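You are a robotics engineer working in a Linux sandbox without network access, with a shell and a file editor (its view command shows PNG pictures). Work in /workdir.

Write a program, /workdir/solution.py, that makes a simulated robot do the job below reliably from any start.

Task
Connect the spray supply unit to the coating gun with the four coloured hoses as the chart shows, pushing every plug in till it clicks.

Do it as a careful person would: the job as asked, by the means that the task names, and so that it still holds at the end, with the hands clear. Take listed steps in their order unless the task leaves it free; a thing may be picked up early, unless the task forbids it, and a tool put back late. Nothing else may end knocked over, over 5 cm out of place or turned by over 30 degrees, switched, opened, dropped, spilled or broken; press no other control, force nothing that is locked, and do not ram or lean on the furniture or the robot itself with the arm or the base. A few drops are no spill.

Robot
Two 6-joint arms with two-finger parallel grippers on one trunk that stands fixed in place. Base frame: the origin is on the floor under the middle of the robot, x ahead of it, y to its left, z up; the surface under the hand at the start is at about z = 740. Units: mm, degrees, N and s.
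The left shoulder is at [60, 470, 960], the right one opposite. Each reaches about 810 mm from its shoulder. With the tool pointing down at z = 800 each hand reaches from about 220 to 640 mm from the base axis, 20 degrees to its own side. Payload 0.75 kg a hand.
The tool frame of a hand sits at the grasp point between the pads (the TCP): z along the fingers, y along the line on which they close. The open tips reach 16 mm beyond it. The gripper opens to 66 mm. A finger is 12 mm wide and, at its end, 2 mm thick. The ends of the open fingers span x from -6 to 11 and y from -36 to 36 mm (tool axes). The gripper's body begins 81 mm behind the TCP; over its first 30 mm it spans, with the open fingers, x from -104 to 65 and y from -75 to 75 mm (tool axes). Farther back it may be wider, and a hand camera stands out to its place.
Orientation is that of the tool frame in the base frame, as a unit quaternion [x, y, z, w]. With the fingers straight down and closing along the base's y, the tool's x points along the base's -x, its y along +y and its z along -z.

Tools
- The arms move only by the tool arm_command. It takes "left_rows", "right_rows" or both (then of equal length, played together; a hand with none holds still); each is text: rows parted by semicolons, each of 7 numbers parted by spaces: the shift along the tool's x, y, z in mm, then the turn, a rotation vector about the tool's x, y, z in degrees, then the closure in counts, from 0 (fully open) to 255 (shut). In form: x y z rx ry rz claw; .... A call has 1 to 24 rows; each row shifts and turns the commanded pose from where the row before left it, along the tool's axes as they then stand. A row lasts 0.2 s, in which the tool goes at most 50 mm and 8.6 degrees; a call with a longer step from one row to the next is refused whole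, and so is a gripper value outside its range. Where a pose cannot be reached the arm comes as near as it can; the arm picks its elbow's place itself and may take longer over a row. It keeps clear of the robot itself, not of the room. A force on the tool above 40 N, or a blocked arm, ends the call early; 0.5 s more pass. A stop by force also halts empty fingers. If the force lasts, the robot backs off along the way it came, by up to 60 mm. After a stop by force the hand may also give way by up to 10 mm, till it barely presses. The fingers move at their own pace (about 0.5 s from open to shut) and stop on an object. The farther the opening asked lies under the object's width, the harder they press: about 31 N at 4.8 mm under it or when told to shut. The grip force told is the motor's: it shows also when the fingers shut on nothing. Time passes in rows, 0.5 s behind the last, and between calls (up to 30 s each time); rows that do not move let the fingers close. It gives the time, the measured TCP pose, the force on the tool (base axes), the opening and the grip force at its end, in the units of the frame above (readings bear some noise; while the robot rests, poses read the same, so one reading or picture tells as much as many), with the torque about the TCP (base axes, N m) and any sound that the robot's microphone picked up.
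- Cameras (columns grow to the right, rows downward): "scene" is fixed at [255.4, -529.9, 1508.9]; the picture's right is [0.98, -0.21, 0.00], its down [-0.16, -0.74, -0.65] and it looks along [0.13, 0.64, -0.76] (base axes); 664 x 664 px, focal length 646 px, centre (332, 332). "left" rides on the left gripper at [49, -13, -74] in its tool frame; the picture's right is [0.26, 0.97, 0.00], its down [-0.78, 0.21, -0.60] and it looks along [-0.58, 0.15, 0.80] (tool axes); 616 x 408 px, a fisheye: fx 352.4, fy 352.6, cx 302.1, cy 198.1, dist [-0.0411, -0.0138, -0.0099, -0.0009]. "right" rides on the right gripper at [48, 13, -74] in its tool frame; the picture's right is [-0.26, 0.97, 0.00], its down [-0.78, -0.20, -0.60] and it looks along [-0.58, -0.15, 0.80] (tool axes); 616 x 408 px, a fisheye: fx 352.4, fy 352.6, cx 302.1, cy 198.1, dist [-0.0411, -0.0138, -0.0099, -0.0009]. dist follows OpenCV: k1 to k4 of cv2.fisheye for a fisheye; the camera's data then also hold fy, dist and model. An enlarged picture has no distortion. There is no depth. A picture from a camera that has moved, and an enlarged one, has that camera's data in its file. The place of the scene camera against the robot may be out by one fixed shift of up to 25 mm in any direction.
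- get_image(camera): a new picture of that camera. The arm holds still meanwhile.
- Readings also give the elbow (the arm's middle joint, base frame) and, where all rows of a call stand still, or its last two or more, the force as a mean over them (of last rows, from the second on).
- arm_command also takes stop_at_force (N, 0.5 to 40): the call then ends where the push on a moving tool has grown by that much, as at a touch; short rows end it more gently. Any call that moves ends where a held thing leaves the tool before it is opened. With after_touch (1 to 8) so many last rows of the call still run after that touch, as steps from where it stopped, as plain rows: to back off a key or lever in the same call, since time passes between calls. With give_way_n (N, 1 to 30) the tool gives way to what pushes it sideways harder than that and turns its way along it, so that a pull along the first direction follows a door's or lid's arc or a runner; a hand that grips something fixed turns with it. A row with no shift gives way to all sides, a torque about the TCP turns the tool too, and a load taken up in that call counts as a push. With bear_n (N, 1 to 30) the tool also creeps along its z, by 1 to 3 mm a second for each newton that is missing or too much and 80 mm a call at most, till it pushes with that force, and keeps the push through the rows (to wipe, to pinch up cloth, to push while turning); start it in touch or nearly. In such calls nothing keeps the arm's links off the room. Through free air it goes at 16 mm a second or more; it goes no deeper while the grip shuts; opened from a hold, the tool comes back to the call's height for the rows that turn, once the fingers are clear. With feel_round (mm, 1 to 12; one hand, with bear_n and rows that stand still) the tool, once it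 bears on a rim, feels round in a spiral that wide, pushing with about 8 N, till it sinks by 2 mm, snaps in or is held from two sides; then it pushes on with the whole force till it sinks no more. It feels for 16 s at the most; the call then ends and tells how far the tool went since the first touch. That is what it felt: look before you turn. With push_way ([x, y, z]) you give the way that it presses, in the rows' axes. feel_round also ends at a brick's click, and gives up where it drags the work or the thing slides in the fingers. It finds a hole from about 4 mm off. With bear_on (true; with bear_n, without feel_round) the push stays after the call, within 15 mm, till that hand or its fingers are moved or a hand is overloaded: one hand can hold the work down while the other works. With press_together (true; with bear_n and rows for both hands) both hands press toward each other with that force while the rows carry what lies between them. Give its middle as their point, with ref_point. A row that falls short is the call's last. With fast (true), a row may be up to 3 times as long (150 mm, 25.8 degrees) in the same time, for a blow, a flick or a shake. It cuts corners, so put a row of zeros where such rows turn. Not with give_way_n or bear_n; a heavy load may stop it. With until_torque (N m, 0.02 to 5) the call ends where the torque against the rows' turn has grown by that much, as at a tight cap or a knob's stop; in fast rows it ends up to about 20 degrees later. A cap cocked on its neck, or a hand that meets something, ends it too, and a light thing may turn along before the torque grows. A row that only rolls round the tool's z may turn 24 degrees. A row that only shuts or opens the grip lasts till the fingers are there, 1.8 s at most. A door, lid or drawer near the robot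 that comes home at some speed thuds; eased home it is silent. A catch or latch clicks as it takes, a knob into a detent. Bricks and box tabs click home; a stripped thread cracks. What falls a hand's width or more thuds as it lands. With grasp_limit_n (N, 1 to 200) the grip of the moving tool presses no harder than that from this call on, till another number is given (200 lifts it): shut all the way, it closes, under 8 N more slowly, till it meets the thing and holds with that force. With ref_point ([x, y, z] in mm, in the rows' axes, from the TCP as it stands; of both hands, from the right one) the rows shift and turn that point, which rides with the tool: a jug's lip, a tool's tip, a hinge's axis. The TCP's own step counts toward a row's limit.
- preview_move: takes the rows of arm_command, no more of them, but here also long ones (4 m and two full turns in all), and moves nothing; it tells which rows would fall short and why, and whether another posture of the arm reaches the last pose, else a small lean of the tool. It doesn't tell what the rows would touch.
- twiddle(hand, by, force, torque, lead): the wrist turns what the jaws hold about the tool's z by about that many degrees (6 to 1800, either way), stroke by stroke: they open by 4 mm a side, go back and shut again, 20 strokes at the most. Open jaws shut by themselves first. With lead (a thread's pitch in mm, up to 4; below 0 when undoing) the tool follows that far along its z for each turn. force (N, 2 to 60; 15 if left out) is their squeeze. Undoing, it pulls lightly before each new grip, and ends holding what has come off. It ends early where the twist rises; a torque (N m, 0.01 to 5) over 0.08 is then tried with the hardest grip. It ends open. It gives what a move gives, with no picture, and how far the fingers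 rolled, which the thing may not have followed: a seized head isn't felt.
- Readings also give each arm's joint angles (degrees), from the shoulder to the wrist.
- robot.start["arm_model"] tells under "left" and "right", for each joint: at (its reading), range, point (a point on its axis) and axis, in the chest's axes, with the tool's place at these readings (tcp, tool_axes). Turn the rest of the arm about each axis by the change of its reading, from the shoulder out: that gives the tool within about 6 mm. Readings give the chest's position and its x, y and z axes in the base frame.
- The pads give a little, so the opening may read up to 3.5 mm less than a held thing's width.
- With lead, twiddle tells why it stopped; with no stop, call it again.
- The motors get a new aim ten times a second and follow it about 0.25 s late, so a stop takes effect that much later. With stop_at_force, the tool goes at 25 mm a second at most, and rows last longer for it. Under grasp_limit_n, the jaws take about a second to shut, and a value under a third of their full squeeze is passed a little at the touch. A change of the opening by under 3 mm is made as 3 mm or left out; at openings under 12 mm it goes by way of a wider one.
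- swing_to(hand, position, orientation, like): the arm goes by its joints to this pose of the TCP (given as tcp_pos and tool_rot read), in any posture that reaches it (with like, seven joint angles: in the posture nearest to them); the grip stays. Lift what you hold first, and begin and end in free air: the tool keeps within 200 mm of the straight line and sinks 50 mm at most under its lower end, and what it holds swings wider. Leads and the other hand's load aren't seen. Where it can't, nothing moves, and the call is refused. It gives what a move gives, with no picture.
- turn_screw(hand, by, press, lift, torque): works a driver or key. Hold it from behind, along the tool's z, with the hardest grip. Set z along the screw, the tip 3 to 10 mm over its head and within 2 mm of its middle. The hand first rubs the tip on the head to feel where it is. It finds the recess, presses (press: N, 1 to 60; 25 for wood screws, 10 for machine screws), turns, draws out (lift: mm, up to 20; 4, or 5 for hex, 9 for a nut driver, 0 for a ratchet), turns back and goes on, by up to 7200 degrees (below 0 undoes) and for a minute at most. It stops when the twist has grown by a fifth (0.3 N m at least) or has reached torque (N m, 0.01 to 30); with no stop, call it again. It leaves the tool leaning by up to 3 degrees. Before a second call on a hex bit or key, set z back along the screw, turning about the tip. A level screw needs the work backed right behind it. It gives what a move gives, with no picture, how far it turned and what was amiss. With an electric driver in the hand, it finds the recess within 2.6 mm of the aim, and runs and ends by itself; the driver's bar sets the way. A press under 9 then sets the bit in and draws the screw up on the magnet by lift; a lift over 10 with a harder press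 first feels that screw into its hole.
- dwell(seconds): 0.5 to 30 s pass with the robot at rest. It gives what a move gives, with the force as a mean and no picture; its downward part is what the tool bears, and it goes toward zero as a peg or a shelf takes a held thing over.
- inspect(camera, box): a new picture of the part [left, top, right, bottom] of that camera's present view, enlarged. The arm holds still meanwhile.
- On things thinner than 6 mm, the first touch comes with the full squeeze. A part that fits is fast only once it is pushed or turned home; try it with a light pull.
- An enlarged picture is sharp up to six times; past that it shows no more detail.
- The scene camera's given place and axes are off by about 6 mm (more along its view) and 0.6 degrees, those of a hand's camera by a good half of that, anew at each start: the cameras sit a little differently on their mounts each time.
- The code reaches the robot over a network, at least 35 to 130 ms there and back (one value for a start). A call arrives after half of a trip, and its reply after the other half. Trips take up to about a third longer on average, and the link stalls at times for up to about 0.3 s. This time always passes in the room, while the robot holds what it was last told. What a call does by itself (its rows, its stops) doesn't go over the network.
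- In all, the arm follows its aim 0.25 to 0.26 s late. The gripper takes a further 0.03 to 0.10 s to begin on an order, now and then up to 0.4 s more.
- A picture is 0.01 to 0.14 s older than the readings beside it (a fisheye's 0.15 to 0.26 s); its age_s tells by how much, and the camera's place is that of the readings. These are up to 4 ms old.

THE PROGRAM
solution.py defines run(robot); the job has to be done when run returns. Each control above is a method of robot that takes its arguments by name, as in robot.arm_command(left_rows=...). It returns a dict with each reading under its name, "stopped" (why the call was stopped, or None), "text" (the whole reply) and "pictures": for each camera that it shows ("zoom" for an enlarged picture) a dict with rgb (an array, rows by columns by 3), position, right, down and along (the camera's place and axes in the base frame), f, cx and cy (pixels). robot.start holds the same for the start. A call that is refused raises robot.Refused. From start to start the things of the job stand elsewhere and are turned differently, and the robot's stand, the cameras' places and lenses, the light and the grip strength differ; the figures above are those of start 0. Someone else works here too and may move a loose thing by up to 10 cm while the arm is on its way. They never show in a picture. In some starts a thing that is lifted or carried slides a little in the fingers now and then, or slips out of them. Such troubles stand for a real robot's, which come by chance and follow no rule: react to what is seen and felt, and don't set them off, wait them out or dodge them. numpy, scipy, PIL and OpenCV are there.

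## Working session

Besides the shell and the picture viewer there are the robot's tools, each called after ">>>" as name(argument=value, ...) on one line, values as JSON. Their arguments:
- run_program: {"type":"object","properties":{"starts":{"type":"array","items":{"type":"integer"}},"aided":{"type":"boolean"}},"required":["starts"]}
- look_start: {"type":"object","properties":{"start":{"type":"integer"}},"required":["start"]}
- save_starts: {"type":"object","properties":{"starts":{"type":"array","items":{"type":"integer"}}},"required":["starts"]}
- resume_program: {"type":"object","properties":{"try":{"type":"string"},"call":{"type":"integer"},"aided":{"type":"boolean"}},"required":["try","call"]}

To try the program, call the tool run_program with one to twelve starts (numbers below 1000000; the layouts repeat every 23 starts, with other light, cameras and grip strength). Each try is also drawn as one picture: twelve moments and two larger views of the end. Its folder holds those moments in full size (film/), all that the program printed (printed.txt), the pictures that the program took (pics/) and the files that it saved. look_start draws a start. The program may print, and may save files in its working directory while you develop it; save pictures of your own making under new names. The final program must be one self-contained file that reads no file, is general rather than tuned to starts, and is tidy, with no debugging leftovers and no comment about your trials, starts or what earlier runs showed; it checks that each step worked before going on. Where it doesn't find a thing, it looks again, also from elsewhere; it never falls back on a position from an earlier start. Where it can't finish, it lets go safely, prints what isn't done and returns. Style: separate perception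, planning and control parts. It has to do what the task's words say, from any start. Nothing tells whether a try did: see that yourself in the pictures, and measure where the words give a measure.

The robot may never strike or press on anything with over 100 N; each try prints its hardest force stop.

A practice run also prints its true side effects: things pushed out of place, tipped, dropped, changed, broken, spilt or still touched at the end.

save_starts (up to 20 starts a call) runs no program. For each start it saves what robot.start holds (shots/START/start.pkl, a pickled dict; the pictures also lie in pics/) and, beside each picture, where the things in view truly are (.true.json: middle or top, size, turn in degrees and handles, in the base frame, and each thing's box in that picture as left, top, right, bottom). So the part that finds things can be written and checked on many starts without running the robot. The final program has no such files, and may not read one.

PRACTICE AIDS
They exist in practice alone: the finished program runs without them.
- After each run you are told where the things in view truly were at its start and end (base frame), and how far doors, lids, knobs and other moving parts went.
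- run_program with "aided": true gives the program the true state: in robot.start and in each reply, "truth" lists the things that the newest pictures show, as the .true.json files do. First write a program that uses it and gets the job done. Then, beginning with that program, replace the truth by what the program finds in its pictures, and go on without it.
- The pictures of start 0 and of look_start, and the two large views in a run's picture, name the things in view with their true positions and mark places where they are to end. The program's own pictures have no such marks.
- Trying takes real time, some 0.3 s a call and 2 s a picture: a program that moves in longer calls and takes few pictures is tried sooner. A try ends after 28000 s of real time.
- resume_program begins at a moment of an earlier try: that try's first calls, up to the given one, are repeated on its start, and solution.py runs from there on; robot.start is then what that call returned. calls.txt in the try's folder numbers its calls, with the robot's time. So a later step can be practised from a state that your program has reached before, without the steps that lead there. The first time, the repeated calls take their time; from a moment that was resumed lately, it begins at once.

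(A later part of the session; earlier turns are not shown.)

```bash
cd /workdir && cat parts/20_plan.py
```

```text
# ======================================================================================================
# Planning
# ======================================================================================================

def tool_axes(yaw, pitch, roll=0.0):
    """The tool's orientation. At yaw 0 a held plug points ahead; pitch leans the fingertips that way."""
    angles = np.stack(np.broadcast_arrays(yaw, roll, np.negative(pitch)), -1)
    return Rotation.from_euler('ZXY', angles, degrees=True).as_matrix() * [-1, 1, -1]


def body_room(hands):
    """How far the hand stays from where the robot would stop it to spare its own stand."""
    stand = Box(np.array([-400, -700, 0.0]), np.array([125, 700, 810.0]))
    return (stand.distance(hands.place(np.array([[-16, 0, -117.0], [-12, 0, -39]]))) - [128, 95]).min(-1)


class Chain:
    """The joints of one arm."""
    MOVING = [0, 1, 3, 4, 5, 6]
    MARGIN = np.array([8, 5, 8, 8, 8, 4])
    LONGEST_REACH = 580.0  # from the shoulder to the wrist; farther out, friction swamps the force reading
    SHORTEST_REACH = 205.0
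    HAND_LENGTH = 200.0

    def __init__(self, start, side):
        model = start['arm_model'][side]
        chest = Pose(np.array(start['chest position'], float), np.array(start['chest axes'], float).T)
        self.side = side
        self.outward = 1 if side == 'left' else -1
        self.rest = np.array(model['at'], float)[self.MOVING]
        self.limits = np.array(model['range'], float)[self.MOVING]
        self.points = chest.place(np.array(model['point'], float)[self.MOVING])
        self.axes = unit_vector(np.array(model['axis'], float)[self.MOVING] @ chest.R.T)
        self.tool = chest @ Pose(np.array(model['tcp'], float),
                                 Rotation.from_matrix(np.transpose(model['tool_axes'])).as_matrix())
        self.shoulder = np.array([60, self.outward * 470, 960.0])
        self.limits[3], self.limits[4, 0] = (-133, 133), 7  # the wrist neither straightens nor flips over
        self.given = self

    def corrected(self, errors):
        """The chain as it truly is: errors holds those of the six joints' zeros, and the tool's shift and turn."""
        true = copy.copy(self.given)
        true.rest = self.given.rest - errors[:6]
        true.tool = self.given.tool @ Pose(errors[6:9], turn(errors[9:]))
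        return true

    def forward(self, joints):
        """The tool's pose, and how it changes with each joint."""
        link, axes, points = Pose(np.zeros(3)), [], []
        for axis, point, angle in zip(self.axes, self.points, np.radians(joints - self.rest)):
            axes.append(link.R @ axis)
            points.append(link.place(point))
            swing = cv2.Rodrigues(axis * angle)[0]
            link = link @ Pose(point - swing @ point, swing)
        tool = link @ self.tool
        return tool, np.hstack([np.cross(axes, tool.p - np.array(points)), self.HAND_LENGTH * np.array(axes)]).T

    def solve(self, pose, joints):
        """The joint angles for a pose, nearest to the given ones, and by how much they miss it."""
        for _ in range(25):
            tool, slopes = self.forward(joints)
            error = np.r_[pose.p - tool.p, self.HAND_LENGTH * cv2.Rodrigues(pose.R @ tool.R.T)[0].ravel()]
            miss = np.linalg.norm(error)
            if miss < 0.01:
                break
            step = slopes.T @ np.linalg.solve(slopes @ slopes.T + min(4 * miss, 400) * np.eye(6), error)
            joints = joints + np.degrees(step) * min(1, 0.3 / np.abs(step).max())
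        return joints, miss

    def angles(self, pose):
        """Yaw, pitch and roll of the tool, with the yaw in the range that this wrist can turn through."""
        yaw, roll, pitch = Rotation.from_matrix(pose.R * [-1, 1, -1]).as_euler('ZXY', degrees=True)
        lowest = -180 - 40 * self.outward
        return np.array([(yaw - lowest) % 360 + lowest, -pitch, roll])

    def between(self, start, end, stride):
        """Poses from start to end, at most a stride and 7 degrees apart."""
        first, last = self.angles(start), self.angles(end)
        count = int(max(np.linalg.norm(end.p - start.p) / stride, np.abs(last - first).sum() / 7)) + 1
        return [Pose(start.p + (end.p - start.p) * part, tool_axes(*(first + (last - first) * part)))
                for part in np.arange(1, count + 1) / count]

    def stretch(self, pose):
        return np.linalg.norm(pose.p - self.HAND_LENGTH * pose.R[..., 2] - self.shoulder, axis=-1)

    def strain(self, hands):
        """A cost for poses near the ends of the arm's range."""
        stretch = self.stretch(hands)
        return (0.04 * np.clip(stretch - 525, 0, None) + 0.1 * np.clip(30 - body_room(hands), 0, None)
                + 100 * ((stretch > self.LONGEST_REACH - 5) | (stretch < self.SHORTEST_REACH) | (body_room(hands) < 3)))

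    def reaches(self, pose):
        if not self.SHORTEST_REACH < self.stretch(pose) < self.LONGEST_REACH:
            return False
        joints = self.rest
        for waypoint in self.between(self.tool, pose, 1e3)[::-6][::-1]:
            joints, miss = self.solve(waypoint, joints)
        return (miss < 1 and body_room(self.given.forward(joints)[0]) > 12
                and np.all((joints > self.limits[:, 0] + self.MARGIN) & (joints < self.limits[:, 1] - self.MARGIN)))


def hand_points(opening):
    """Points on the fingers, the rail, the camera and the motor, in the tool frame."""
    parts = [grid([-26, 0, 26], np.linspace(-76, 76, 17), [-72, -102]),
             grid([-45, -70, -95, -120], [-30, 0, 30], [-90, -140]),
             grid([45, 68], [-28, 0, 28], [-68, -100]),
             grid([-42, 42], [-42, 42], [-130, -165, -200])]
    for height in (0, 4, 9, 16, 24, 34, 44, 54, 64, 74):
        rise = min(height, 64)
        outer = opening / 2 + 2 + min(0.44 * height, 25)
        parts.append(grid(np.linspace(TIP_X[0] - 1 - 0.38 * rise, TIP_X[1] + 1 + 0.34 * rise, 3),
                          [-outer, -opening / 2, opening / 2, outer], [TIP_Z - height]))
    return np.vstack(parts)


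def clearance(hands, opening, boxes):
    """How far the hand stays from the boxes, in each of a stack of poses. Errors grow from the tips up."""
    points = hand_points(opening)
    doubt = 0.03 * (TIP_Z - points[:, 2])
    placed = hands.place(points)
    return np.min([np.full(len(placed), 100.0)] + [(box.distance(placed) - doubt).min(-1) for box in boxes], axis=0)


def stacked(poses):
    return Pose(np.array([pose.p for pose in poses]), np.array([pose.R for pose in poses]))


def backed(hand, by):
    return hand.shifted(-by * hand.R[:, 2])


def viewpoint(chain, mount, target, distance, ways, boxes):
    """The first pose of these (yaw, pitch) that the arm reaches, with the target between the fingers; or None."""
    for yaw, pitch in ways:
        axes = tool_axes(yaw, pitch)
        hand = Pose(target - axes @ mount.place(distance * Z_AXIS), axes)
        if hand.p[2] > TABLE + 70 and clearance(stacked([hand]), FULL_OPENING, boxes) > 20 and chain.reaches(hand):
            return hand
    return None


def inward(chain, pitch, yaws=(0, 15, 30, 45, 60)):
    """Ways to look at something from the front, turning ever more to the other arm's side."""
    return [(-yaw * chain.outward, pitch + lean) for yaw in yaws for lean in (0, 12, -12, 24)]


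def downward(heading):
    """Ways to look down at something, the steepest first, turned as near as may be to the heading."""
    return sorted(itertools.product(range(-120, 121, 30), (-10, 2, 14, 26)),
                  key=lambda way: way[1] + 0.1 * abs(way[0] - heading))


def route(chain, start, goal, opening, boxes):
    """Waypoints from start to goal: straight if they are close, otherwise up, over and down."""
    wanted = min(12, clearance(stacked([start, goal]), opening, boxes).min() - 1)
    near = np.linalg.norm(goal.p - start.p) < 60 and np.abs(chain.angles(goal) - chain.angles(start)).max() < 30
    for height in [0] * int(near) + [TABLE + 100, TABLE + 130, TABLE + 160]:
        ends = [end.shifted(-unit_vector(end.R[:, 2] - Z_AXIS) * 1.03 * max(height - end.p[2], 0))
                for end in (start, goal)]
        stops = [start, *ends, goal]
        path = [pose for a, b in zip(stops, stops[1:]) for pose in chain.between(a, b, 12)]
        if clearance(stacked(path), opening, boxes).min() >= wanted:
            break
    return [stop for stop, last in zip(stops[1:], stops) if stop is goal or np.linalg.norm(stop.p - last.p) > 1]


def plug_box(socket):
    return Box(socket - [SEAT + PLUG_HALF, HEX_RADIUS, HEX_RADIUS], socket + [0, HEX_RADIUS, HEX_RADIUS])


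@dataclass(frozen=True)
class Grasp:
    """A way to take a lying plug: by its hexagon, or by its hose right behind the ferrule."""
    skew: float
    pitch: float
    roll: float
    along: float
    opening: float

    @property
    def on_hose(self):
        return self.along < -PLUG_HALF

    @property
    def width(self):
        return 8.0 if self.on_hose else 18.0

    @cached_property
    def hand(self):
        """The hand's pose in the plug's frame as the fingers meet it, with their tips down at the table."""
        axes = tool_axes(self.skew, self.pitch, self.roll)
        pad = np.array([np.mean(TIP_X), 0, TIP_Z])
        corners = grid(TIP_X, [-self.width / 2 - 1, self.width / 2 + 1], [TIP_Z]) - pad
        depth = ((corners @ axes.T)[:, 2].min() + 9.0) / -axes[2, 2]
        return Pose(self.along * X_AXIS - axes @ (pad - depth * Z_AXIS), axes)

    @cached_property
    def depth(self):
        return TIP_Z - self.hand.local(self.along * X_AXIS)[2]

    @cached_property
    def upright(self):
        """The hand's pose in the plug's frame once the plug lies square in the fingers, and they stand level."""
        hand = replace(self, skew=180 * (self.skew == 180)).hand
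        return Pose(np.zeros(3), turn([-np.degrees(np.arctan(hand.R[2, 1] / hand.R[1, 1])), 0, 0])) @ hand

    @property
    def rise(self):
        """How much farther back a rolled hand has to stay while its fingers are open."""
        return (self.opening - self.width) / 2 * np.tan(np.radians(abs(self.roll)))

    @property
    def risk(self):
        """A cost for grasps that are askew, narrow or shallow, and so may miss or hold badly."""
        narrow, shallow = self.opening < 25, max((4.3 if self.on_hose else 6.8) - self.depth, 0)
        return (abs(self.skew) % 180 * (0.3 if narrow else 0.12) + 0.08 * abs(self.roll) + 2.0 * shallow ** 2 + narrow
                + 2 * (self.skew == 180) + 3 * self.on_hose)


def either_way(*values):
    return sorted({sign * value for value in values for sign in (1, -1)})


USUAL_GRASP = Grasp(0, 26, 0, -3, 28)
PLUGGING_GRASPS = [Grasp(*values) for values in itertools.product(
    either_way(0, 10, 20), (22, 15, 30, 38), either_way(0, 10, 18), (-3, -7, 2), (28, 22))]
SHIFTING_GRASPS = [Grasp(*values) for values in itertools.chain(
    itertools.product((0, 15, -15, 180), either_way(0, 15), either_way(0, 15, 25), either_way(0, 7), (26, 22)),
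    itertools.product((0, 15, -15, 180), either_way(0, 15), either_way(0, 20, 30, 38), (-31,), (15,)),
    itertools.product(either_way(0, 15), (30, 42), either_way(0, 15), (0, -7), (26,)))]


def grasp_costs(grasps, plug, obstacles, boxes):
    """The hand's pose for each grasp, and a cost that grows with the risk of missing or of touching something."""
    level = lying(plug.p, plug.heading)
    hands = level @ stacked([backed(grasp.hand, grasp.rise) for grasp in grasps])
    costs = np.array([grasp.risk for grasp in grasps])
    openings = np.array([grasp.opening for grasp in grasps])
    for opening in set(openings):
        some = openings == opening
        chosen = Pose(hands.p[some], hands.R[some])
        room = clearance(chosen, opening, boxes)
        costs[some] += 0.25 * np.clip(7 - room, 0, None) ** 2
        local = np.einsum('gpi,gij->gpj', obstacles - chosen.p[:, None], chosen.R)
        local[..., 1] = np.abs(local[..., 1])
        normals, offsets = (np.delete(part, 1, 0) for part in finger_planes(opening, 1, 1.0))
        costs[some] += 0.5 * (offsets - local @ normals.T).min(-1, initial=3).clip(0).sum(1)
    return hands, costs


def slide_free(plug, grasp, obstacles):
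    """The shift along its axis that takes a plug from under a hose that lies across it, before it is lifted."""
    level = lying(plug.p, plug.heading)
    along, across, _ = level.local(obstacles).T
    for slide, low, high in ((-35, grasp.along + 8, 45), (45, grasp.along - 40, grasp.along + 8)):
        sides = np.sign(across[(low < along) & (along < high) & (np.abs(np.abs(across) - 15) < 7)])
        if min((sides > 0).sum(), (sides < 0).sum()) > 5:
            return slide * level.R[:, 0]
    return np.zeros(3)


def plugging_pose(grip, socket, roll, short=0.0, lean=(0, 0)):
    """The hand's pose that holds the plug in the socket, or so much short of it; grip is the hand in the plug's frame.

    A plug jams when it is a few degrees askew. Its tip is raised a little, since the push will lower it;
    lean raises it further and turns it to the left.
    """
    axes = turn([0, -2 - lean[0], lean[1]])
    return Pose(socket - short * X_AXIS, axes) @ Pose(-SEAT * X_AXIS, turn([roll, 0, 0])) @ grip


def best_roll(chain, grip, socket, boxes):
    """The roll about the plug's axis that suits the arm best for plugging, and its cost."""
    upright = -chain.angles(grip)[2]
    leans = np.arange(-40, 41, 5.0)
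    hands = stacked([plugging_pose(grip, socket, upright + lean) for lean in leans])
    tight = np.clip(5 - clearance(hands, 24, boxes), 0, None)
    costs = 0.0015 * leans ** 2 + 1.3 * chain.strain(hands) + 0.25 * tight ** 2
    return upright + leans[costs.argmin()], costs.min()


@dataclass(frozen=True, eq=False)
class Plan:
    side: str
    grasp: Grasp
    hand: Pose
    cost: float
    plugs_in: bool


def cheapest(chain, grasps, hands, costs, plugs_in):
    costs = costs + chain.strain(hands)
    return [Plan(chain.side, grasps[k], Pose(hands.p[k], hands.R[k]), costs[k], plugs_in)
            for k in np.argsort(costs)[:150] if costs[k] < 80]


def plugging_plans(chain, plug, obstacles, socket, boxes):
    """Grasps with which this arm might take the plug and push it into the socket."""
    grasps = PLUGGING_GRASPS
    if abs(plug.tilt) > 10:
        grasps = grasps + [replace(grasp, pitch=grasp.pitch + plug.tilt) for grasp in grasps]
    hands, costs = grasp_costs(grasps, plug, obstacles, boxes)
    plugging = {}
    for k, grasp in enumerate(grasps):
        key = grasp.pitch, grasp.along
        if key not in plugging:
            held = replace(grasp, skew=0, pitch=grasp.pitch - plug.tilt, roll=0)
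            plugging[key] = (best_roll(chain, held.hand, socket, boxes)[1] + 0.06 * abs(held.pitch - 22)
                             + 2 * max(held.pitch - 42, 0) + 0.15 * abs(held.along + 3))
        costs[k] += plugging[key]
    return cheapest(chain, grasps, hands, costs, True)


def shifting_plans(chain, plug, obstacles, boxes):
    """Grasps with which this arm might move the plug to a better place."""
    hands, costs = grasp_costs(SHIFTING_GRASPS, plug, obstacles, boxes)
    costs += [0.05 * abs(grasp.pitch) + 0.1 * abs(grasp.along) * (not grasp.on_hose) for grasp in SHIFTING_GRASPS]
    return cheapest(chain, SHIFTING_GRASPS, hands, costs, False)


@dataclass(eq=False)
class Link:
    """One end of a hose, and the socket that it belongs in."""
    colour: str
    unit: str
    index: int
    socket: np.ndarray
    place: np.ndarray  # where its plug was last seen, or is first looked for
    other: 'Link' = None
    under: set = field(default_factory=set)  # the links whose hoses lie across this end's way
    plug: Pose = None
    done: bool = False
    pressed: bool = False  # whether its plug has had a second push
    tries: int = 0
    shifts: int = 0
    handicaps: dict = field(default_factory=lambda: {'left': 0.0, 'right': 0.0})

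    def __str__(self):
        return f'{self.colour} hose to socket {self.index + 1} of the {self.unit} unit'

    @property
    def outward(self):
        return OUTWARD[self.unit]

    @property
    def in_socket(self):
        return self.plug is not None and np.linalg.norm(self.plug.p - seated(self.socket).p) < 17

    @property
    def exposed(self):
        """Whether the plug lies so far out that it may be pushed off the table, or too close to the robot."""
        return self.place[0] < max(self.socket[0] - 190, 262)

    @property
    def rest(self):
        """Where the plug comes to lie when the other end of its hose is plugged in first."""
        return np.array([self.place[0], self.other.socket[1] + self.outward * HOSE_REACH, TABLE + HEX_RADIUS])

    def beyond(self, places):
        """How far outward of the socket the places lie."""
        return self.outward * (places[..., 1] - self.socket[1])

    def drag_other(self):
        """Notes that this end has been moved, and the other one with it."""
        if not self.other.done:
            y = self.place[1] - self.outward * (HOSE_LENGTH + 2 * PLUG_HALF)
            place = self.other.place * [1, 0, 1] + y * Y_AXIS
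            self.other.plug, self.other.place = None, self.other.rest if self.done else place

    def cramped(self, place):
        """Whether a plug at the place lies close against the unit's face."""
        middle = self.socket[1] + (self.index - 1.5) * SOCKET_PITCH
        return int(place[0] > self.socket[0] - 35 and abs(place[1] - middle) < UNIT_HALF_WIDTH + PLUG_HALF)

    def covers(self, place):
        """Whether the hose, once plugged in, hangs over the place."""
        angles = np.radians(np.arange(0, 91, 10))
        bow = self.socket[:2] - np.c_[36 + 165 * np.sin(angles), self.outward * 130 * (1 - np.cos(angles))]
        return np.linalg.norm(bow - place[:2], axis=1).min() < 45


def urgency(link):
    """Hoses near the table's edge go first, before others can sweep them off it, and are finished at once."""
    return 300 - link.place[0] if link.other.done else -min(link.place[0], link.other.place[0])


def burials(link, plugged):
    """How many plugs have to be taken from under the plugged links' hoses, if a hose goes on with this end."""
    places = [link.place] if link.other.done else [link.place, link.other.rest]
    return sum(any(each.covers(place) for each in plugged if each.colour != link.colour) for place in places)


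def trapped(links, plugged):
    """The colours of the hoses that have a buried plug, whichever end they go on with."""
    ends = [link for link in links if link not in plugged]
    return {link.colour for link in ends} - {link.colour for link in ends if not burials(link, plugged)}


def awkwardness(link, plugged):
    """A cost for beginning a hose with this end. The other end is better pulled than pushed, and left in the open."""
    far = link.other
    pushed = far.beyond(far.rest) - far.beyond(far.place)
    return ((80 if far.exposed else 0.5 * max(pushed, 0)) + 0.15 * max(-pushed, 0) + 0.3 * link.place[0]
            + 120 * burials(link, plugged) + 60 * (link.cramped(link.place) + far.cramped(far.rest)))


def lateness(link, links):
    """The link with the least lateness goes next. An end that is lifted from under a loose hose would drag it."""
    plugged = [each for each in links if each.done]
    cost = -max(urgency(each) for each in links if not each.done and (each is link or link in each.under))
    cost += 1000 * any(not each.done for each in link.under) + 150 * max(link.tries - link.shifts - 1, 0)
    cost += 1500 * len(trapped(links, [*plugged, link]) - trapped(links, plugged) - {link.colour})
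    return cost + 0.01 * awkwardness(link, plugged)


def plan_spot(chains, carrier, link, grasp, least, view, boxes):
    """A clear place that the carrier reaches with the link's plug, and from which an arm can plug it in; or None.

    The place lies well away from the table's edge, and if possible at least so far beyond the socket.
    """
    plug, socket = link.plug, link.socket
    heading = link.outward * np.clip((link.outward * plug.heading + 90) % 360 - 90, 55, 90)
    places = grid(socket[0] - np.arange(70, 170, 15), plug.p[1] + np.arange(-220, 221, 20), [TABLE + HEX_RADIUS])
    points = places[:, None] + grid(np.arange(-30, 31, 4), np.arange(-24, 25, 4), [-3]) @ turn([0, 0, heading]).T
    covered = np.max([sample(image, view.project(points)) for image in view.colours.values()], axis=0)
    beyond = link.beyond(places)
    costs = (60 * np.where(view.shows(points), covered, 0.12).mean(1) + 0.015 * np.linalg.norm(places - plug.p, axis=1)
             + 0.1 * np.clip(beyond - max(link.beyond(plug.p), least + 40), 0, None)
             + 0.05 * np.clip(least - beyond, 0, None) + 0.06 * np.clip(socket[0] - 130 - places[:, 0], 0, None)
             + link.other.done * 0.3 * np.clip(np.linalg.norm(places - link.other.socket, axis=1) - 440, 0, None))
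    spots = [lying(place, heading) for place in places]
    hands, next_hands = (stacked([spot @ hand for spot in spots]) for hand in (grasp.upright, USUAL_GRASP.hand))
    costs += carrier.strain(hands) + 100 * (clearance(hands, grasp.opening, boxes) < 10)
    pluggers = [chain for chain in chains if best_roll(chain, USUAL_GRASP.hand, socket, [])[1] < 50]
    costs += np.min([chain.strain(next_hands) for chain in pluggers or chains], axis=0).clip(0, 20)
    costs += 0.3 * np.clip(15 - clearance(next_hands, USUAL_GRASP.opening, boxes), 0, None)
    for k in np.argsort(costs)[:80]:
        hand = spots[k] @ grasp.upright
        if costs[k] < 100 and carrier.reaches(hand) and carrier.reaches(backed(hand, 70)):
            return spots[k]
    return None
```

```bash
cd /workdir && cat parts/30_arm.py parts/90_dev.py
```

```text
# ======================================================================================================
# Control
# ======================================================================================================

class Setback(Exception):
    """A step did not work out."""


def pose_in(reply, side):
    return Pose(np.array(reply[f'{side}_tcp_pos'], float), Rotation.from_quat(reply[f'{side}_tool_rot']).as_matrix())


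def camera_in(picture):
    axes = np.transpose([picture['right'], picture['down'], picture['along']])
    return Pose(np.array(picture['position'], float), Rotation.from_matrix(axes).as_matrix())


class Lags:
    """How far each joint trails its command: by a sag, and by friction against the way it last went."""

    def __init__(self):
        self.values = np.array([[0, -0.45, 0.05, 0, 0, 0], [0.22, 1.15, 0.5, 0.22, 0.22, 0.2]]).T
        self.doubts = np.tile(np.diag([0.3, 0.15]) ** 2, (6, 1, 1))

    def expected(self, ways):
        return self.values[:, 0] + ways * self.values[:, 1]

    def learn(self, seen, ways, travel):
        """A Kalman filter for each joint."""
        self.doubts += np.diag([0.02, 0.008]) ** 2 * (1 + travel / 3)
        for k in np.flatnonzero(ways):
            slope = np.array([1, ways[k]])
            gain = self.doubts[k] @ slope / (slope @ self.doubts[k] @ slope + 0.1 ** 2)
            self.values[k] += gain * np.clip(seen[k] - slope @ self.values[k], -1, 1)
            self.doubts[k] -= np.outer(gain, slope @ self.doubts[k])
        self.values[:, 1] = self.values[:, 1].clip(0.05)


class Arm:
    """One arm with its gripper and camera. Poses are the true ones, as far as the bench knows them."""
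    STIFFNESS = np.array([2.8, 2.8, 2.8, 1.5, 2.4, 2.8])  # of the joints, in N m per degree
    LONGEST_TURN = 15.0  # of a joint, in one row

    def __init__(self, robot, side, bench):
        self.robot, self.side, self.bench = robot, side, bench
        self.lags = Lags()
        self.sounds = []
        self.take_in(robot.start)
        self.command, self.asked_opening = self.read, FULL_OPENING
        self.given_mount = self.mount = self.read.inverse() @ camera_in(robot.start['pictures'][side])
        self.cast = colour_cast(View(robot.start['pictures'][side], self.read, self.mount, self.opening))

    @property
    def chain(self):
        return self.bench.chains[self.side]

    @property
    def pose(self):
        return self.chain.forward(self.joints)[0]

    def command_for(self, joints):
        return self.chain.given.forward(joints)[0]

    def call(self, control, **arguments):
        try:
            return getattr(self.robot, control)(**arguments)
        except self.robot.Refused as refusal:
            raise Setback(f'the robot refused a call: {refusal}') from refusal

    def take_in(self, reply):
        self.read = pose_in(reply, self.side)
        self.joints = self.chain.given.solve(self.read, np.array(reply[f'{self.side}_joint angles'])[Chain.MOVING])[0]
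        self.opening = reply[f'{self.side}_opening']
        self.force = np.array(reply[f'{self.side}_force'])
        self.stopped = reply['stopped']
        self.sounds += re.findall(r'heard: (.*)', reply['text'])

    def view_of(self, picture):
        joints = self.chain.given.solve(camera_in(picture) @ self.given_mount.inverse(), self.joints)[0]
        return View(picture, self.chain.forward(joints)[0], self.mount, self.opening, joints, self.cast)

    def look(self, points=None):
        """A new picture; with points, an enlarged one of the part that holds them."""
        if points is None:
            return self.view_of(self.call('get_image', camera=self.side)['pictures'][self.side])
        whole = View(self.robot.start['pictures'][self.side], self.pose, self.mount, self.opening)
        pixels = whole.project(points)
        half = np.clip(np.ptp(pixels, axis=0).max() / 2 + 4, 52, whole.size.min() / 2 - 1)
        middle = np.clip((pixels.min(0) + pixels.max(0)) / 2, half, whole.size - half)
        box = [int(value) for value in (*(middle - half), *(middle + half))]
        return self.view_of(self.call('inspect', camera=self.side, box=box)['pictures']['zoom'])

    def rows(self, start, commands, longest=45.0, widest=8.3):
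        claw = round(255 * (1 - self.asked_opening / FULL_OPENING))
        rows = []
        for before, command in zip([start, *commands], commands):
            step = before.inverse() @ command
            count = int(max(np.linalg.norm(step.p) / longest, np.linalg.norm(turn_of(step.R)) / widest)) + 1
            part = turn_of(step.R) / count
            rows += [' '.join(f'{value:.3f}' for value in (*step.p @ turn(k * part) / count, *part)) + f' {claw}'
                     for k in range(count)]
        return rows

    def send(self, commands):
        """Commands these poses, a row each, and holds the last for one more. Returns whether all rows ran."""
        rows, self.command = self.rows(self.command, [*commands, commands[-1]]), commands[-1]
        for first in range(0, len(rows), 24):
            reply = self.call('arm_command', **{f'{self.side}_rows': ';'.join(rows[first:first + 24])})
            self.take_in(reply)
            if self.stopped or 'out of reach' in reply['text']:
                self.command = self.read
                return False
        return True

    def course(self, stops, stride):
        """The commands that take the hand through these poses: each joint is led by as much as it is going to trail.

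        Also returns each joint's last angle, and how far it goes since it last turns back.
        """
        stops, joints = [self.pose, *stops], self.joints
        runs, commands = np.zeros(6), []
        for pose in (pose for a, b in zip(stops, stops[1:]) for pose in self.chain.between(a, b, stride)):
            last, (joints, _) = joints, self.chain.solve(pose, joints)
            step = joints - last
            runs = np.where(step * runs >= 0, runs + step, np.where(np.abs(step) > 0.04, step, runs))
            lead = self.lags.expected(np.sign(runs) * (np.abs(runs) > 0.04))
            between = np.linspace(last, joints, int(np.abs(step).max() / self.LONGEST_TURN) + 2)[1:]
            commands += [self.command_for(each + lead) for each in between]
        return commands, joints, runs

    def can_go(self, *stops):
        """Whether the robot would let the hand get to the last of these poses."""
        commands = self.course(stops, 60.0)[0]
        rows = self.rows(self.command, commands[::-(len(commands) // 20 + 1)][::-1], 500, 90)
        reply = self.call('preview_move', **{f'{self.side}_rows': ';'.join(rows)})
        return not re.search(rf'row {len(rows)}\b', reply['text'])

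    def move(self, *stops, stride=30.0):
        before = self.joints
        commands, joints, runs = self.course(stops, stride)
        complete = self.send(commands)
        if self.stopped:
            raise Setback(f'the {self.side} arm was stopped: {self.stopped}')
        ways = np.sign(runs) * (np.abs(runs) > 0.04)
        seen = self.chain.given.solve(self.command, joints)[0] - self.joints
        if not complete or np.abs(seen - self.lags.expected(ways)).max() > 2.5:
            self.relax()
            if np.linalg.norm(self.pose.p - stops[-1].p) > 25:
                raise Setback(f'the {self.side} arm did not get to its place')
            return
        moved, direct = self.joints - before, np.abs(joints - before - runs) < 0.01
        went = np.where(direct & (np.abs(moved) > 0.06), np.sign(moved), ways * (direct | (np.abs(runs) > 0.5)))
        self.lags.learn(seen, went, np.abs(moved).sum())

    def reach(self, pose, within, point=np.zeros(3)):
        """Goes slowly to the pose, and corrects till the point (in the tool frame) is that near its place."""
        for _ in range(4):
            self.move(pose, stride=10.0)
            miss = np.linalg.norm(self.pose.place(point) - pose.place(point))
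            if miss < within:
                return
        if miss > within + 3:
            raise Setback(f'the {self.side} arm did not get to its place')

    def push(self, pose, point, force):
        """Aims at the pose, pushes the point (in the tool frame) ahead with the force for a moment, and eases off."""
        joints = self.chain.solve(pose, self.joints)[0]
        slopes = self.chain.forward(joints)[1]
        ways = np.clip(3000 * np.linalg.pinv(slopes)[:, 0], -1, 1) * np.sign(force)
        levers = slopes[0] + np.cross(slopes[3:].T, pose.R @ point)[:, 0] / Chain.HAND_LENGTH
        pressing = self.command_for(joints + self.lags.expected(ways) + levers / 1000 * force / self.STIFFNESS)
        self.send([pressing] * 4 + [self.command_for(joints + self.lags.expected(0))])

    def travel(self, goal, boxes):
        self.move(*route(self.chain, self.pose, goal, max(self.opening, self.asked_opening), boxes))

    def grip(self, opening):
        self.asked_opening = opening
        self.send([self.command] * 2)

    def relax(self):
        """Takes the push off the joints."""
        self.send([self.command_for(self.joints + self.lags.expected(0))])
        self.anchor()

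    def anchor(self):
        """Gives the robot the present command as an absolute pose, since a hard contact may have changed its own."""
        with suppress(self.robot.Refused):
            self.take_in(self.robot.swing_to(hand=self.side, position=self.command.p.tolist(),
                                             orientation=Rotation.from_matrix(self.command.R).as_quat().tolist(),
                                             like=np.insert(self.joints, 2, 0).tolist()))

    def heard(self, sound):
        return any(sound in each for each in self.sounds)


# ---- development hooks
import pickle, time, traceback, os
np.set_printoptions(suppress=True, precision=1, linewidth=200)
_log = open('log.txt', 'w', buffering=1)
_S = dict(n=0, truth=None, t=0, calls=0)
def LOG(*a): print('%5.1f #%d' % (_S['t'], _S['calls']), *a, file=_log)
def _dots(im, uv, col=(255, 0, 255), r=1.2):
    for u in np.reshape(uv, (-1, 2)):
        if np.abs(u).max() < 5000: cv2.circle(im, (int(round(u[0] * 16)), int(round(u[1] * 16))), int(r * 16), col, -1, cv2.LINE_AA, 4)
    return im
def _im(v):
    if '_dbg' not in v.picture:
        v.picture['_dbg'] = v.picture['rgb'][..., ::-1].copy()
    return v.picture['_dbg']
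def _save(v): cv2.imwrite('v%03d.jpg' % v.picture.get('_n', 0), _im(v)[::-1, ::-1])
def _tr(v, colour, p):
    t = v.picture.get('_truth')
    if isinstance(t, dict): t = t.get('things', t)
    c = [o for o in t or [] if o['name'] == colour + ' hose plug']
    if not c: return ''
    o = min(c, key=lambda o: np.linalg.norm(np.array(o['centre']) - p))
    return 'TRUE %s yaw %s tilt %s ERR %s' % (o['centre'], o['yaw'] + 90, o['tilt'], p - o['centre'])
def _wrap(owner, name, after=None, before=None):
    get = owner.__getitem__ if isinstance(owner, dict) else lambda n: getattr(owner, n)
    f = get(name)
    def g(*a, **k):
        if before: before(*a, **k)
        r = f(*a, **k)
        if after: after(r, *a, **k)
        return r
    if isinstance(owner, dict): owner[name] = g
    else: setattr(owner, name, g)
def _plug(r, v, colour, prior, *a):
    p, su, ma = r; loc = v.hand.inverse() @ p
    LOG('  fit_plug v%d' % v.picture.get('_n', 0), colour, p.p, 'head %.1f tilt %.1f' % (p.heading, np.degrees(np.arcsin(p.R[2, 0]))), 'moved', p.p - prior.p, 'inhand', loc.p, 'pitch %.1f sup %.2f match %.2f' % (np.degrees(np.arcsin(loc.R[2, 0])), su, ma), _tr(v, colour, p.p))
    _dots(_im(v), v.project(p.place(plug_outline(v, p)[:, :3]))); _save(v)
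def _plugs(r, v, colour, *a):
    for p, m in r:
        LOG('  found v%d' % v.picture.get('_n', 0), colour, p.p, 'head %.0f match %.2f' % (p.heading, m), _tr(v, colour, p.p))
        _dots(_im(v), v.project(p.place(np.array([[x, 0, 0.] for x in (0, 10, 20, 25, 30)]))), (0, 255, 255))
    _save(v)
def _ring(r, v, guess, radius, spread, *a):
    if spread[0] == 6: LOG('  fit_ring v%d' % v.picture.get('_n', 0), r[0], 'guess', guess, 'sup %.2f' % r[1])
    v.picture['_sup'] = max(v.picture.get('_sup', 0), r[1]); _S['sup'] = v.picture['_sup']
    if spread[0] < 6 and r[1] < v.picture['_sup']: return
    _dots(_im(v), v.project(arc(r[0], radius, Y_AXIS, Z_AXIS, np.arange(0, 360, 15))[:, :3]), (255, 0, 0)); _save(v)
def _rings(r, v, *a):
    _dots(_im(v), v.project(r), (0, 255, 0), 2); _save(v)
def _clut(r, v, *a):
    _dots(_im(v), v.project(r), (0, 128, 255), .6); _save(v)
_G = globals()
_wrap(_G, 'fit_plug', _plug); _wrap(_G, 'find_plugs', _plugs); _wrap(_G, 'fit_ring', _ring); _wrap(_G, 'find_rings', _rings); _wrap(_G, 'clutter', _clut)
_wrap(_G, 'socket_row', lambda r, v, u: LOG('  row', u, np.reshape(r, (-1, 3))[:, :2].ravel()))
_wrap(_G, 'measure_mount', lambda r, v: LOG('  mount', r.p))
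_wrap(_G, 'find_in_socket', _plugs); _wrap(_G, 'stand_out', lambda r, v, c, s, *a: LOG('  stand_out', c, '%.1f' % r))
_wrap(_G, 'likeness', lambda r, *a: _S.setdefault('lk', []).append(round(float(r), 2))); _wrap(_G, 'read_column', lambda r, *a: LOG('  column', r and {k: int(v) for k, v in r.items()}, _S.pop('lk')))
_wrap(_G, 'chart_fields', lambda r, *a: LOG('  fields', [(c, p.mean((0, 1))) for c, p in r.items()]))
_wrap(_G, 'plan_spot', lambda r, *a: LOG('  spot', r and (r.p, r.heading)))
_wrap(Bench, 'add_rings', lambda r, b, *a: LOG('  bench', b.middles, a[0], a[3], 'off', b.chains[a[0]].given.rest - b.chains[a[0]].rest, (b.chains[a[0]].given.tool.inverse() @ b.chains[a[0]].tool).p))
def _mv(r, arm, *stops, **k):
    g = stops[-1]
    LOG(' ', arm.side[0], 'move', g.p, arm.chain.angles(g), 'err', arm.pose.p - g.p, turn_of(arm.pose.R @ g.R.T), 'F', arm.force, 'open', arm.opening)
_wrap(Arm, 'move', _mv)
def _push(r, arm, g, pt, f):
    q = arm.chain.solve(g, arm.joints)[0]; h = _S.get('home') or g
    LOG(' ', arm.side[0], 'push', f, 'off', arm.pose.p - h.p, turn_of(arm.pose.R @ h.R.T), 'dq', np.round(10 * (arm.joints - q)), 'F', arm.force, arm.sounds, arm.stopped or '')
_wrap(Arm, 'push', _push)
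_wrap(Arm, 'can_go', lambda r, arm, *s: r or LOG('  CANNOT GO', arm.side, s[-1].p, arm.chain.angles(s[-1]), _S['text'][:230]))
_raw = open('raw.txt', 'w', buffering=1)
def _take(r, arm, reply):
    if not hasattr(arm, 'command'): return
    c = arm.chain.given.solve(arm.command, arm.joints)[0]; sl = arm.chain.forward(arm.joints)[1]
    arm.tau = sl.T @ np.r_[arm.force / 1000, np.array(reply[arm.side + '_moment']) / Chain.HAND_LENGTH]
    arm.dq = c - arm.joints
    _raw.write(' '.join([str(_S['calls']), '01'[arm.side == 'right'], '01'[bool(arm.stopped)]] + ['%.3f' % x for x in (*arm.joints, *arm.dq, *arm.tau, *arm.force)]) + '\n')
_wrap(Arm, 'take_in', _take)
_wrap(Arm, 'grip', lambda r, arm, o: LOG(' ', arm.side[0], 'grip', o, arm.opening))
_wrap(Arm, 'relax', lambda r, arm: LOG(' ', arm.side[0], 'relax', arm.pose.p, arm.force))
def _look(v, arm, *a):
    v.picture['_cast'] = v.cast
    pickle.dump(({k: x for k, x in v.picture.items() if k not in ('_dbg', 'rgb')}, v.hand.p, v.hand.R, v.mount.p, v.mount.R, v.opening, arm.side, {k: m for k, m in arm.bench.middles.items()}), open('v%03d.pkl' % v.picture['_n'], 'wb'))
    cv2.imwrite('r%03d.png' % v.picture['_n'], v.picture['rgb'][..., ::-1]); _save(v)
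_wrap(Arm, 'look', _look)
_wrap(Job, 'plan', lambda r, j, l, o, *a: LOG('  plan', r.side, r.grasp, 'cost %.1f' % r.cost, r.plugs_in, len(o)))
_wrap(Job, 'connect', before=lambda j, l, s: LOG('CONNECT', l, l.tries, 'PRESHIFT' * bool(s)))
_wrap(_G, 'crossings', lambda r, *a: LOG('  crossings', r))
_wrap(_G, 'slide_free', lambda r, *a: r.any() and LOG('  SLIDE', r))
_wrap(Arm, 'anchor', before=lambda arm: _S.update(before=arm.read.p), after=lambda r, arm: np.linalg.norm(arm.read.p - _S['before']) > 2 and LOG('  anchor moved', arm.read.p - _S['before']))
_wrap(Job, 'push_home', before=lambda j, arm, grip, socket, roll: _S.update(home=plugging_pose(grip, socket, roll)) or LOG('  PUSH socket', socket, 'sup %.2f' % _S.get('sup', 0), 'vs bench', socket - min((l.socket for l in j.links), key=lambda s: np.linalg.norm(s - socket)), 'roll %.0f' % roll, 'grip', grip.p, arm.chain.angles(grip)))
_print = print
class _Cut(BaseException): pass
def print(*a, **k):
    _print(*a, **k)
    if 'file' not in k:
        LOG('PRINT', *a); _S['prints'] = _S.get('prints', 0) + 1
def _enc(o):
    if isinstance(o, _Robot): return ('@robot',)
    if isinstance(o, Bench) and _S.get('inb'): return ('@bench',)
    if isinstance(o, View): return None
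    if isinstance(o, Chain): return ('@chain', o.side, o.rest, o.tool.p, o.tool.R)
    if type(o).__name__ in _G and type(o) is _G[type(o).__name__] and type(o).__module__ == Pose.__module__:
        return ('@obj', type(o).__name__, {k: _enc(v) for k, v in o.__dict__.items() if k not in ('sightings', 'other', 'under')})
    if isinstance(o, dict): return {k: _enc(v) for k, v in o.items()}
    if isinstance(o, list): return [_enc(v) for v in o]
    return o
def _dec(o, robot):
    if isinstance(o, tuple) and o and isinstance(o[0], str):
        if o[0] == '@robot': return robot
        if o[0] == '@chain':
            c = Chain(robot.start, o[1]).corrected(np.zeros(12)); c.rest = o[2]; c.tool = Pose(o[3], o[4]); return c
        if o[0] == '@obj':
            x = object.__new__(_G[o[1]]); x.__dict__.update({k: _dec(v, robot) for k, v in o[2].items()}); return x
    if isinstance(o, dict): return {k: _dec(v, robot) for k, v in o.items()}
    if isinstance(o, list): return [_dec(v, robot) for v in o]
    return o
def _dump(name):
    def f(job, *a):
        pickle.dump((name, _enc(job), _enc(list(a)), dict(_S, truth=None, home=None)), open('s%03d.pkl' % _S['calls'], 'wb'))
    return f
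for _n in ('connect', 'push_home'): _wrap(Job, _n, before=_dump(_n))
def _load(robot, folder, call):
    name, job, args, S = pickle.load(open(f'/workdir/runs/{folder}/s{call:03d}.pkl', 'rb'))
    robot.start = pickle.load(open(f'/workdir/runs/{folder}/start.pkl', 'rb'))
    _S.update(calls=S['calls'], t=S['t'])
    job = _dec(job, robot); args = _dec(args, robot); job.bench.sightings = []
    for arm in job.arms.values(): arm.bench = job.bench
    for a, b in zip(job.links[::2], job.links[1::2]): a.other, b.other, a.under, b.under = b, a, set(), set()
    return job, [job.arms[a.side] if isinstance(a, Arm) else next(l for l in job.links if str(l) == str(a)) if isinstance(a, Link) else a for a in args]
class _Robot:
    def __init__(s, r): s._r = r; s.start = r.start; s.Refused = r.Refused
    def __getattr__(s, name):
        def f(**k):
            if _S.get('prints', 0) >= MAXPRINT or time.time() - _S['t0'] > MAXTIME: raise _Cut()
            t = time.time()
            r = getattr(s._r, name)(**k); _S['calls'] += 1; _S['t'] = r.get('t', _S['t'])
            _T[name] = _T.get(name, np.zeros(2)) + [1, time.time() - t]
            for p in (r.get('pictures') or {}).values():
                p['_n'] = _S['calls']; p['_truth'] = r.get('truth')
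            _S['text'] = r['text']; h = re.findall(r'heard: .*', r['text'])
            h += re.findall(r'out of reach.*', r['text']) if name == 'arm_command' else []
            if h or r.get('stopped'): LOG('   ', h, r.get('stopped'))
            return r
        return f
_run = run; _T = {}
MAXPRINT, MAXTIME = 6, 2300
def run(robot):
    _S['t0'] = time.time(); robot = _Robot(robot)
    try:
        if 'experiment' in _G: experiment(robot)
        else: _run(robot)
    except _Cut: _print('CUT')
    except Exception: _print(traceback.format_exc())
    if 'arm_model' in robot.start: pickle.dump({k: v for k, v in robot.start.items()}, open('start.pkl', 'wb'))
    _print('real %.0f s from %s, sim %.0f s, %d calls' % (time.time() - _S['t0'], time.strftime('%H:%M:%S', time.gmtime(_S['t0'])), _S['t'], _S['calls']), _T)
```

```bash
cd /workdir && ls runs | tail -14 && grep -n "push\|PUSH\|CONNECT\|stand_out" runs/042_start1040/log.txt | cut -c1-190
```

```text
040_start1034
041_start1031
042_start1031
042_start1035
042_start1036
042_start1037
042_start1038
042_start1039
042_start1040
042_start1041
042_start1042
042_start1043
042_start1044
042_start1045
91: 80.2 #45 CONNECT yellow hose to socket 2 of the supply unit 1 PRESHIFT
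111:113.3 #66 CONNECT yellow hose to socket 1 of the gun unit 1 
134:143.6 #87   PUSH socket [457.5 120.4 793.3] sup 0.73 vs bench [-2.7 -0.1  2.8] roll 0 grip [-2.8  0.  12. ] [ 1.2 22.3 -0.5]
138:149.2 #90   l push 17 off [-1.1  0.   0.6] [ 0.1 -0.2 -0.1] dq [-0.  1. -1. -4. -1.  2.] F [ 1.6 -4.6 -1.3] ['snap'] 
141:152.6 #93 CONNECT yellow hose to socket 2 of the supply unit 2 
162:178.1 #112   PUSH socket [456.5 319.8 792.7] sup 0.80 vs bench [-3.7  0.1  2.2] roll 0 grip [-3.3 -0.1 10.8] [ 0.1 22.2 -0.1]
166:183.0 #115   l push 17 off [-0.1 -0.6  1.1] [0.1 0.4 0.5] dq [ -0.   3.  -9.  15.   9. -11.] F [-0.2 -0.2  2.4] ['snap'] stopped in row 4 (left hand): the force on the tool passed its li
182:205.8 #128 CONNECT blue hose to socket 3 of the gun unit 1 
203:233.4 #145   PUSH socket [457.3  28.9 792.8] sup 0.80 vs bench [-2.9  0.4  2.3] roll 19 grip [-1.4 -0.2  9.5] [-0.6 22.3  0.3]
206:239.2 #148   r push 6 off [-10.5   1.4  -5. ] [-0.6  0.6  0.3] dq [ 5.  5. -1.  2.  4. -0.] F [ 5.7 14.3 -2.4] [] 
207:241.0 #149   r push -2 off [-35.8  -3.2 -16.9] [-2.   1.2  0.5] dq [ 3.  7.  8. -5.  1.  3.] F [-4.1 -5.  -4.9] [] 
211:244.2 #153   PUSH socket [457.2  29.  793.4] sup 0.74 vs bench [-3.   0.5  2.9] roll 19 grip [-1.3 -0.2  9.5] [-0.5 22.4  0.2]
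215:248.7 #156   r push 17 off [-1.5 -0.1 -0.8] [-0.3  0.2 -0.5] dq [ 0.  4. -6. -2.  6.  5.] F [10.7 12.6 -0.9] ['snap'] stopped in row 3 (right hand): the force on the tool passed its limi
218:252.4 #159 CONNECT blue hose to socket 1 of the supply unit 1 
243:282.1 #181   PUSH socket [456.4 365.8 792.8] sup 0.83 vs bench [-3.8  0.1  2.3] roll -0 grip [-7.1 -0.1  9.9] [-0.4 22.3  0.2]
247:287.2 #184   l push 17 off [-0.2 -0.2  1.8] [0.2 0.1 0.5] dq [ 1.  1. -6.  1.  8.  3.] F [ 5.7 -3.3  0.3] ['snap'] 
258:305.0 #193 CONNECT red hose to socket 3 of the supply unit 1 
279:330.8 #212   PUSH socket [457.2 273.8 793.1] sup 0.80 vs bench [-3.   0.1  2.6] roll -0 grip [-8.1 -0.2 10.7] [-1.5 15.   0.4]
283:335.5 #215   l push 17 off [-0.5 -0.2  0.6] [-0.   0.3  0.7] dq [-1.  3. -6.  4.  6.  2.] F [-0.4  0.   1.2] ['snap'] stopped in row 4 (left hand): the force on the tool passed its limit
287:339.2 #218 CONNECT red hose to socket 4 of the gun unit 1 
312:377.1 #239   PUSH socket [457.9 -16.9 793.1] sup 0.70 vs bench [-2.3  0.6  2.6] roll -15 grip [-3.6 -0.1  9.7] [ 0.2 26.9 -0.1]
318:387.3 #244   l push 17 off [-1.2 -0.3  0.3] [0.2 0.2 0.3] dq [-0.  3. -7.  4.  6. -2.] F [-0.7  2.3  0.9] ['snap'] stopped in row 3 (left hand): the force on the tool passed its limit at
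328:407.3 #253 CONNECT white hose to socket 2 of the gun unit 1 
354:439.9 #275   PUSH socket [457.5  74.9 793. ] sup 0.75 vs bench [-2.7  0.4  2.5] roll 21 grip [-4.  -0.  11.9] [ 1.4 22.3 -0.6]
359:447.4 #279   r push 6 off [-8.2 -0.2 -0.9] [-0.4  0.6 -0.1] dq [ 2.  1. -1.  3.  7.  1.] F [-2.8 -4.2  0.6] [] stopped in row 4 (right hand): the force on the tool passed its limit at 40
361:448.6 #280   r push 17 off [-2.5 -0.5 -0.2] [ 0.1  0.9 -0.6] dq [-1.  2. -4.  9.  6. -0.] F [10.4 13.5 -1.2] ['snap'] stopped in row 3 (right hand): the force on the tool passed its limi
363:449.8 #281   r push 12 off [-2.3 -0.6 -0.1] [-0.1  0.7 -0.3] dq [ 1. -1.  1.  6.  5.  0.] F [-3.5 -5.4 -0.6] ['snap'] stopped in row 3 (right hand): the force on the tool passed its limi
367:453.7 #284 CONNECT white hose to socket 4 of the supply unit 1 
390:482.9 #304   PUSH socket [457.1 227.3 792.7] sup 0.77 vs bench [-3.1 -0.4  2.2] roll 0 grip [-2.3  0.  11.1] [ 0.2 22.2 -0.1]
394:488.1 #307   l push 17 off [-0.9  0.1  0.4] [ 0.3 -0.1  0.2] dq [ 0.  2. -3. -5.  3.  5.] F [ 3.7 -6.   1.6] ['snap'] 
401:493.9 #313   stand_out blue 2.2
405:493.9 #314   stand_out yellow 2.2
409:493.9 #315   stand_out red 1.8
413:493.9 #316   stand_out white 1.8
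418:501.4 #319   stand_out blue 0.7
422:501.4 #320   stand_out yellow 0.8
426:501.4 #321   stand_out red 0.7
430:501.4 #322   stand_out white 2.0
```

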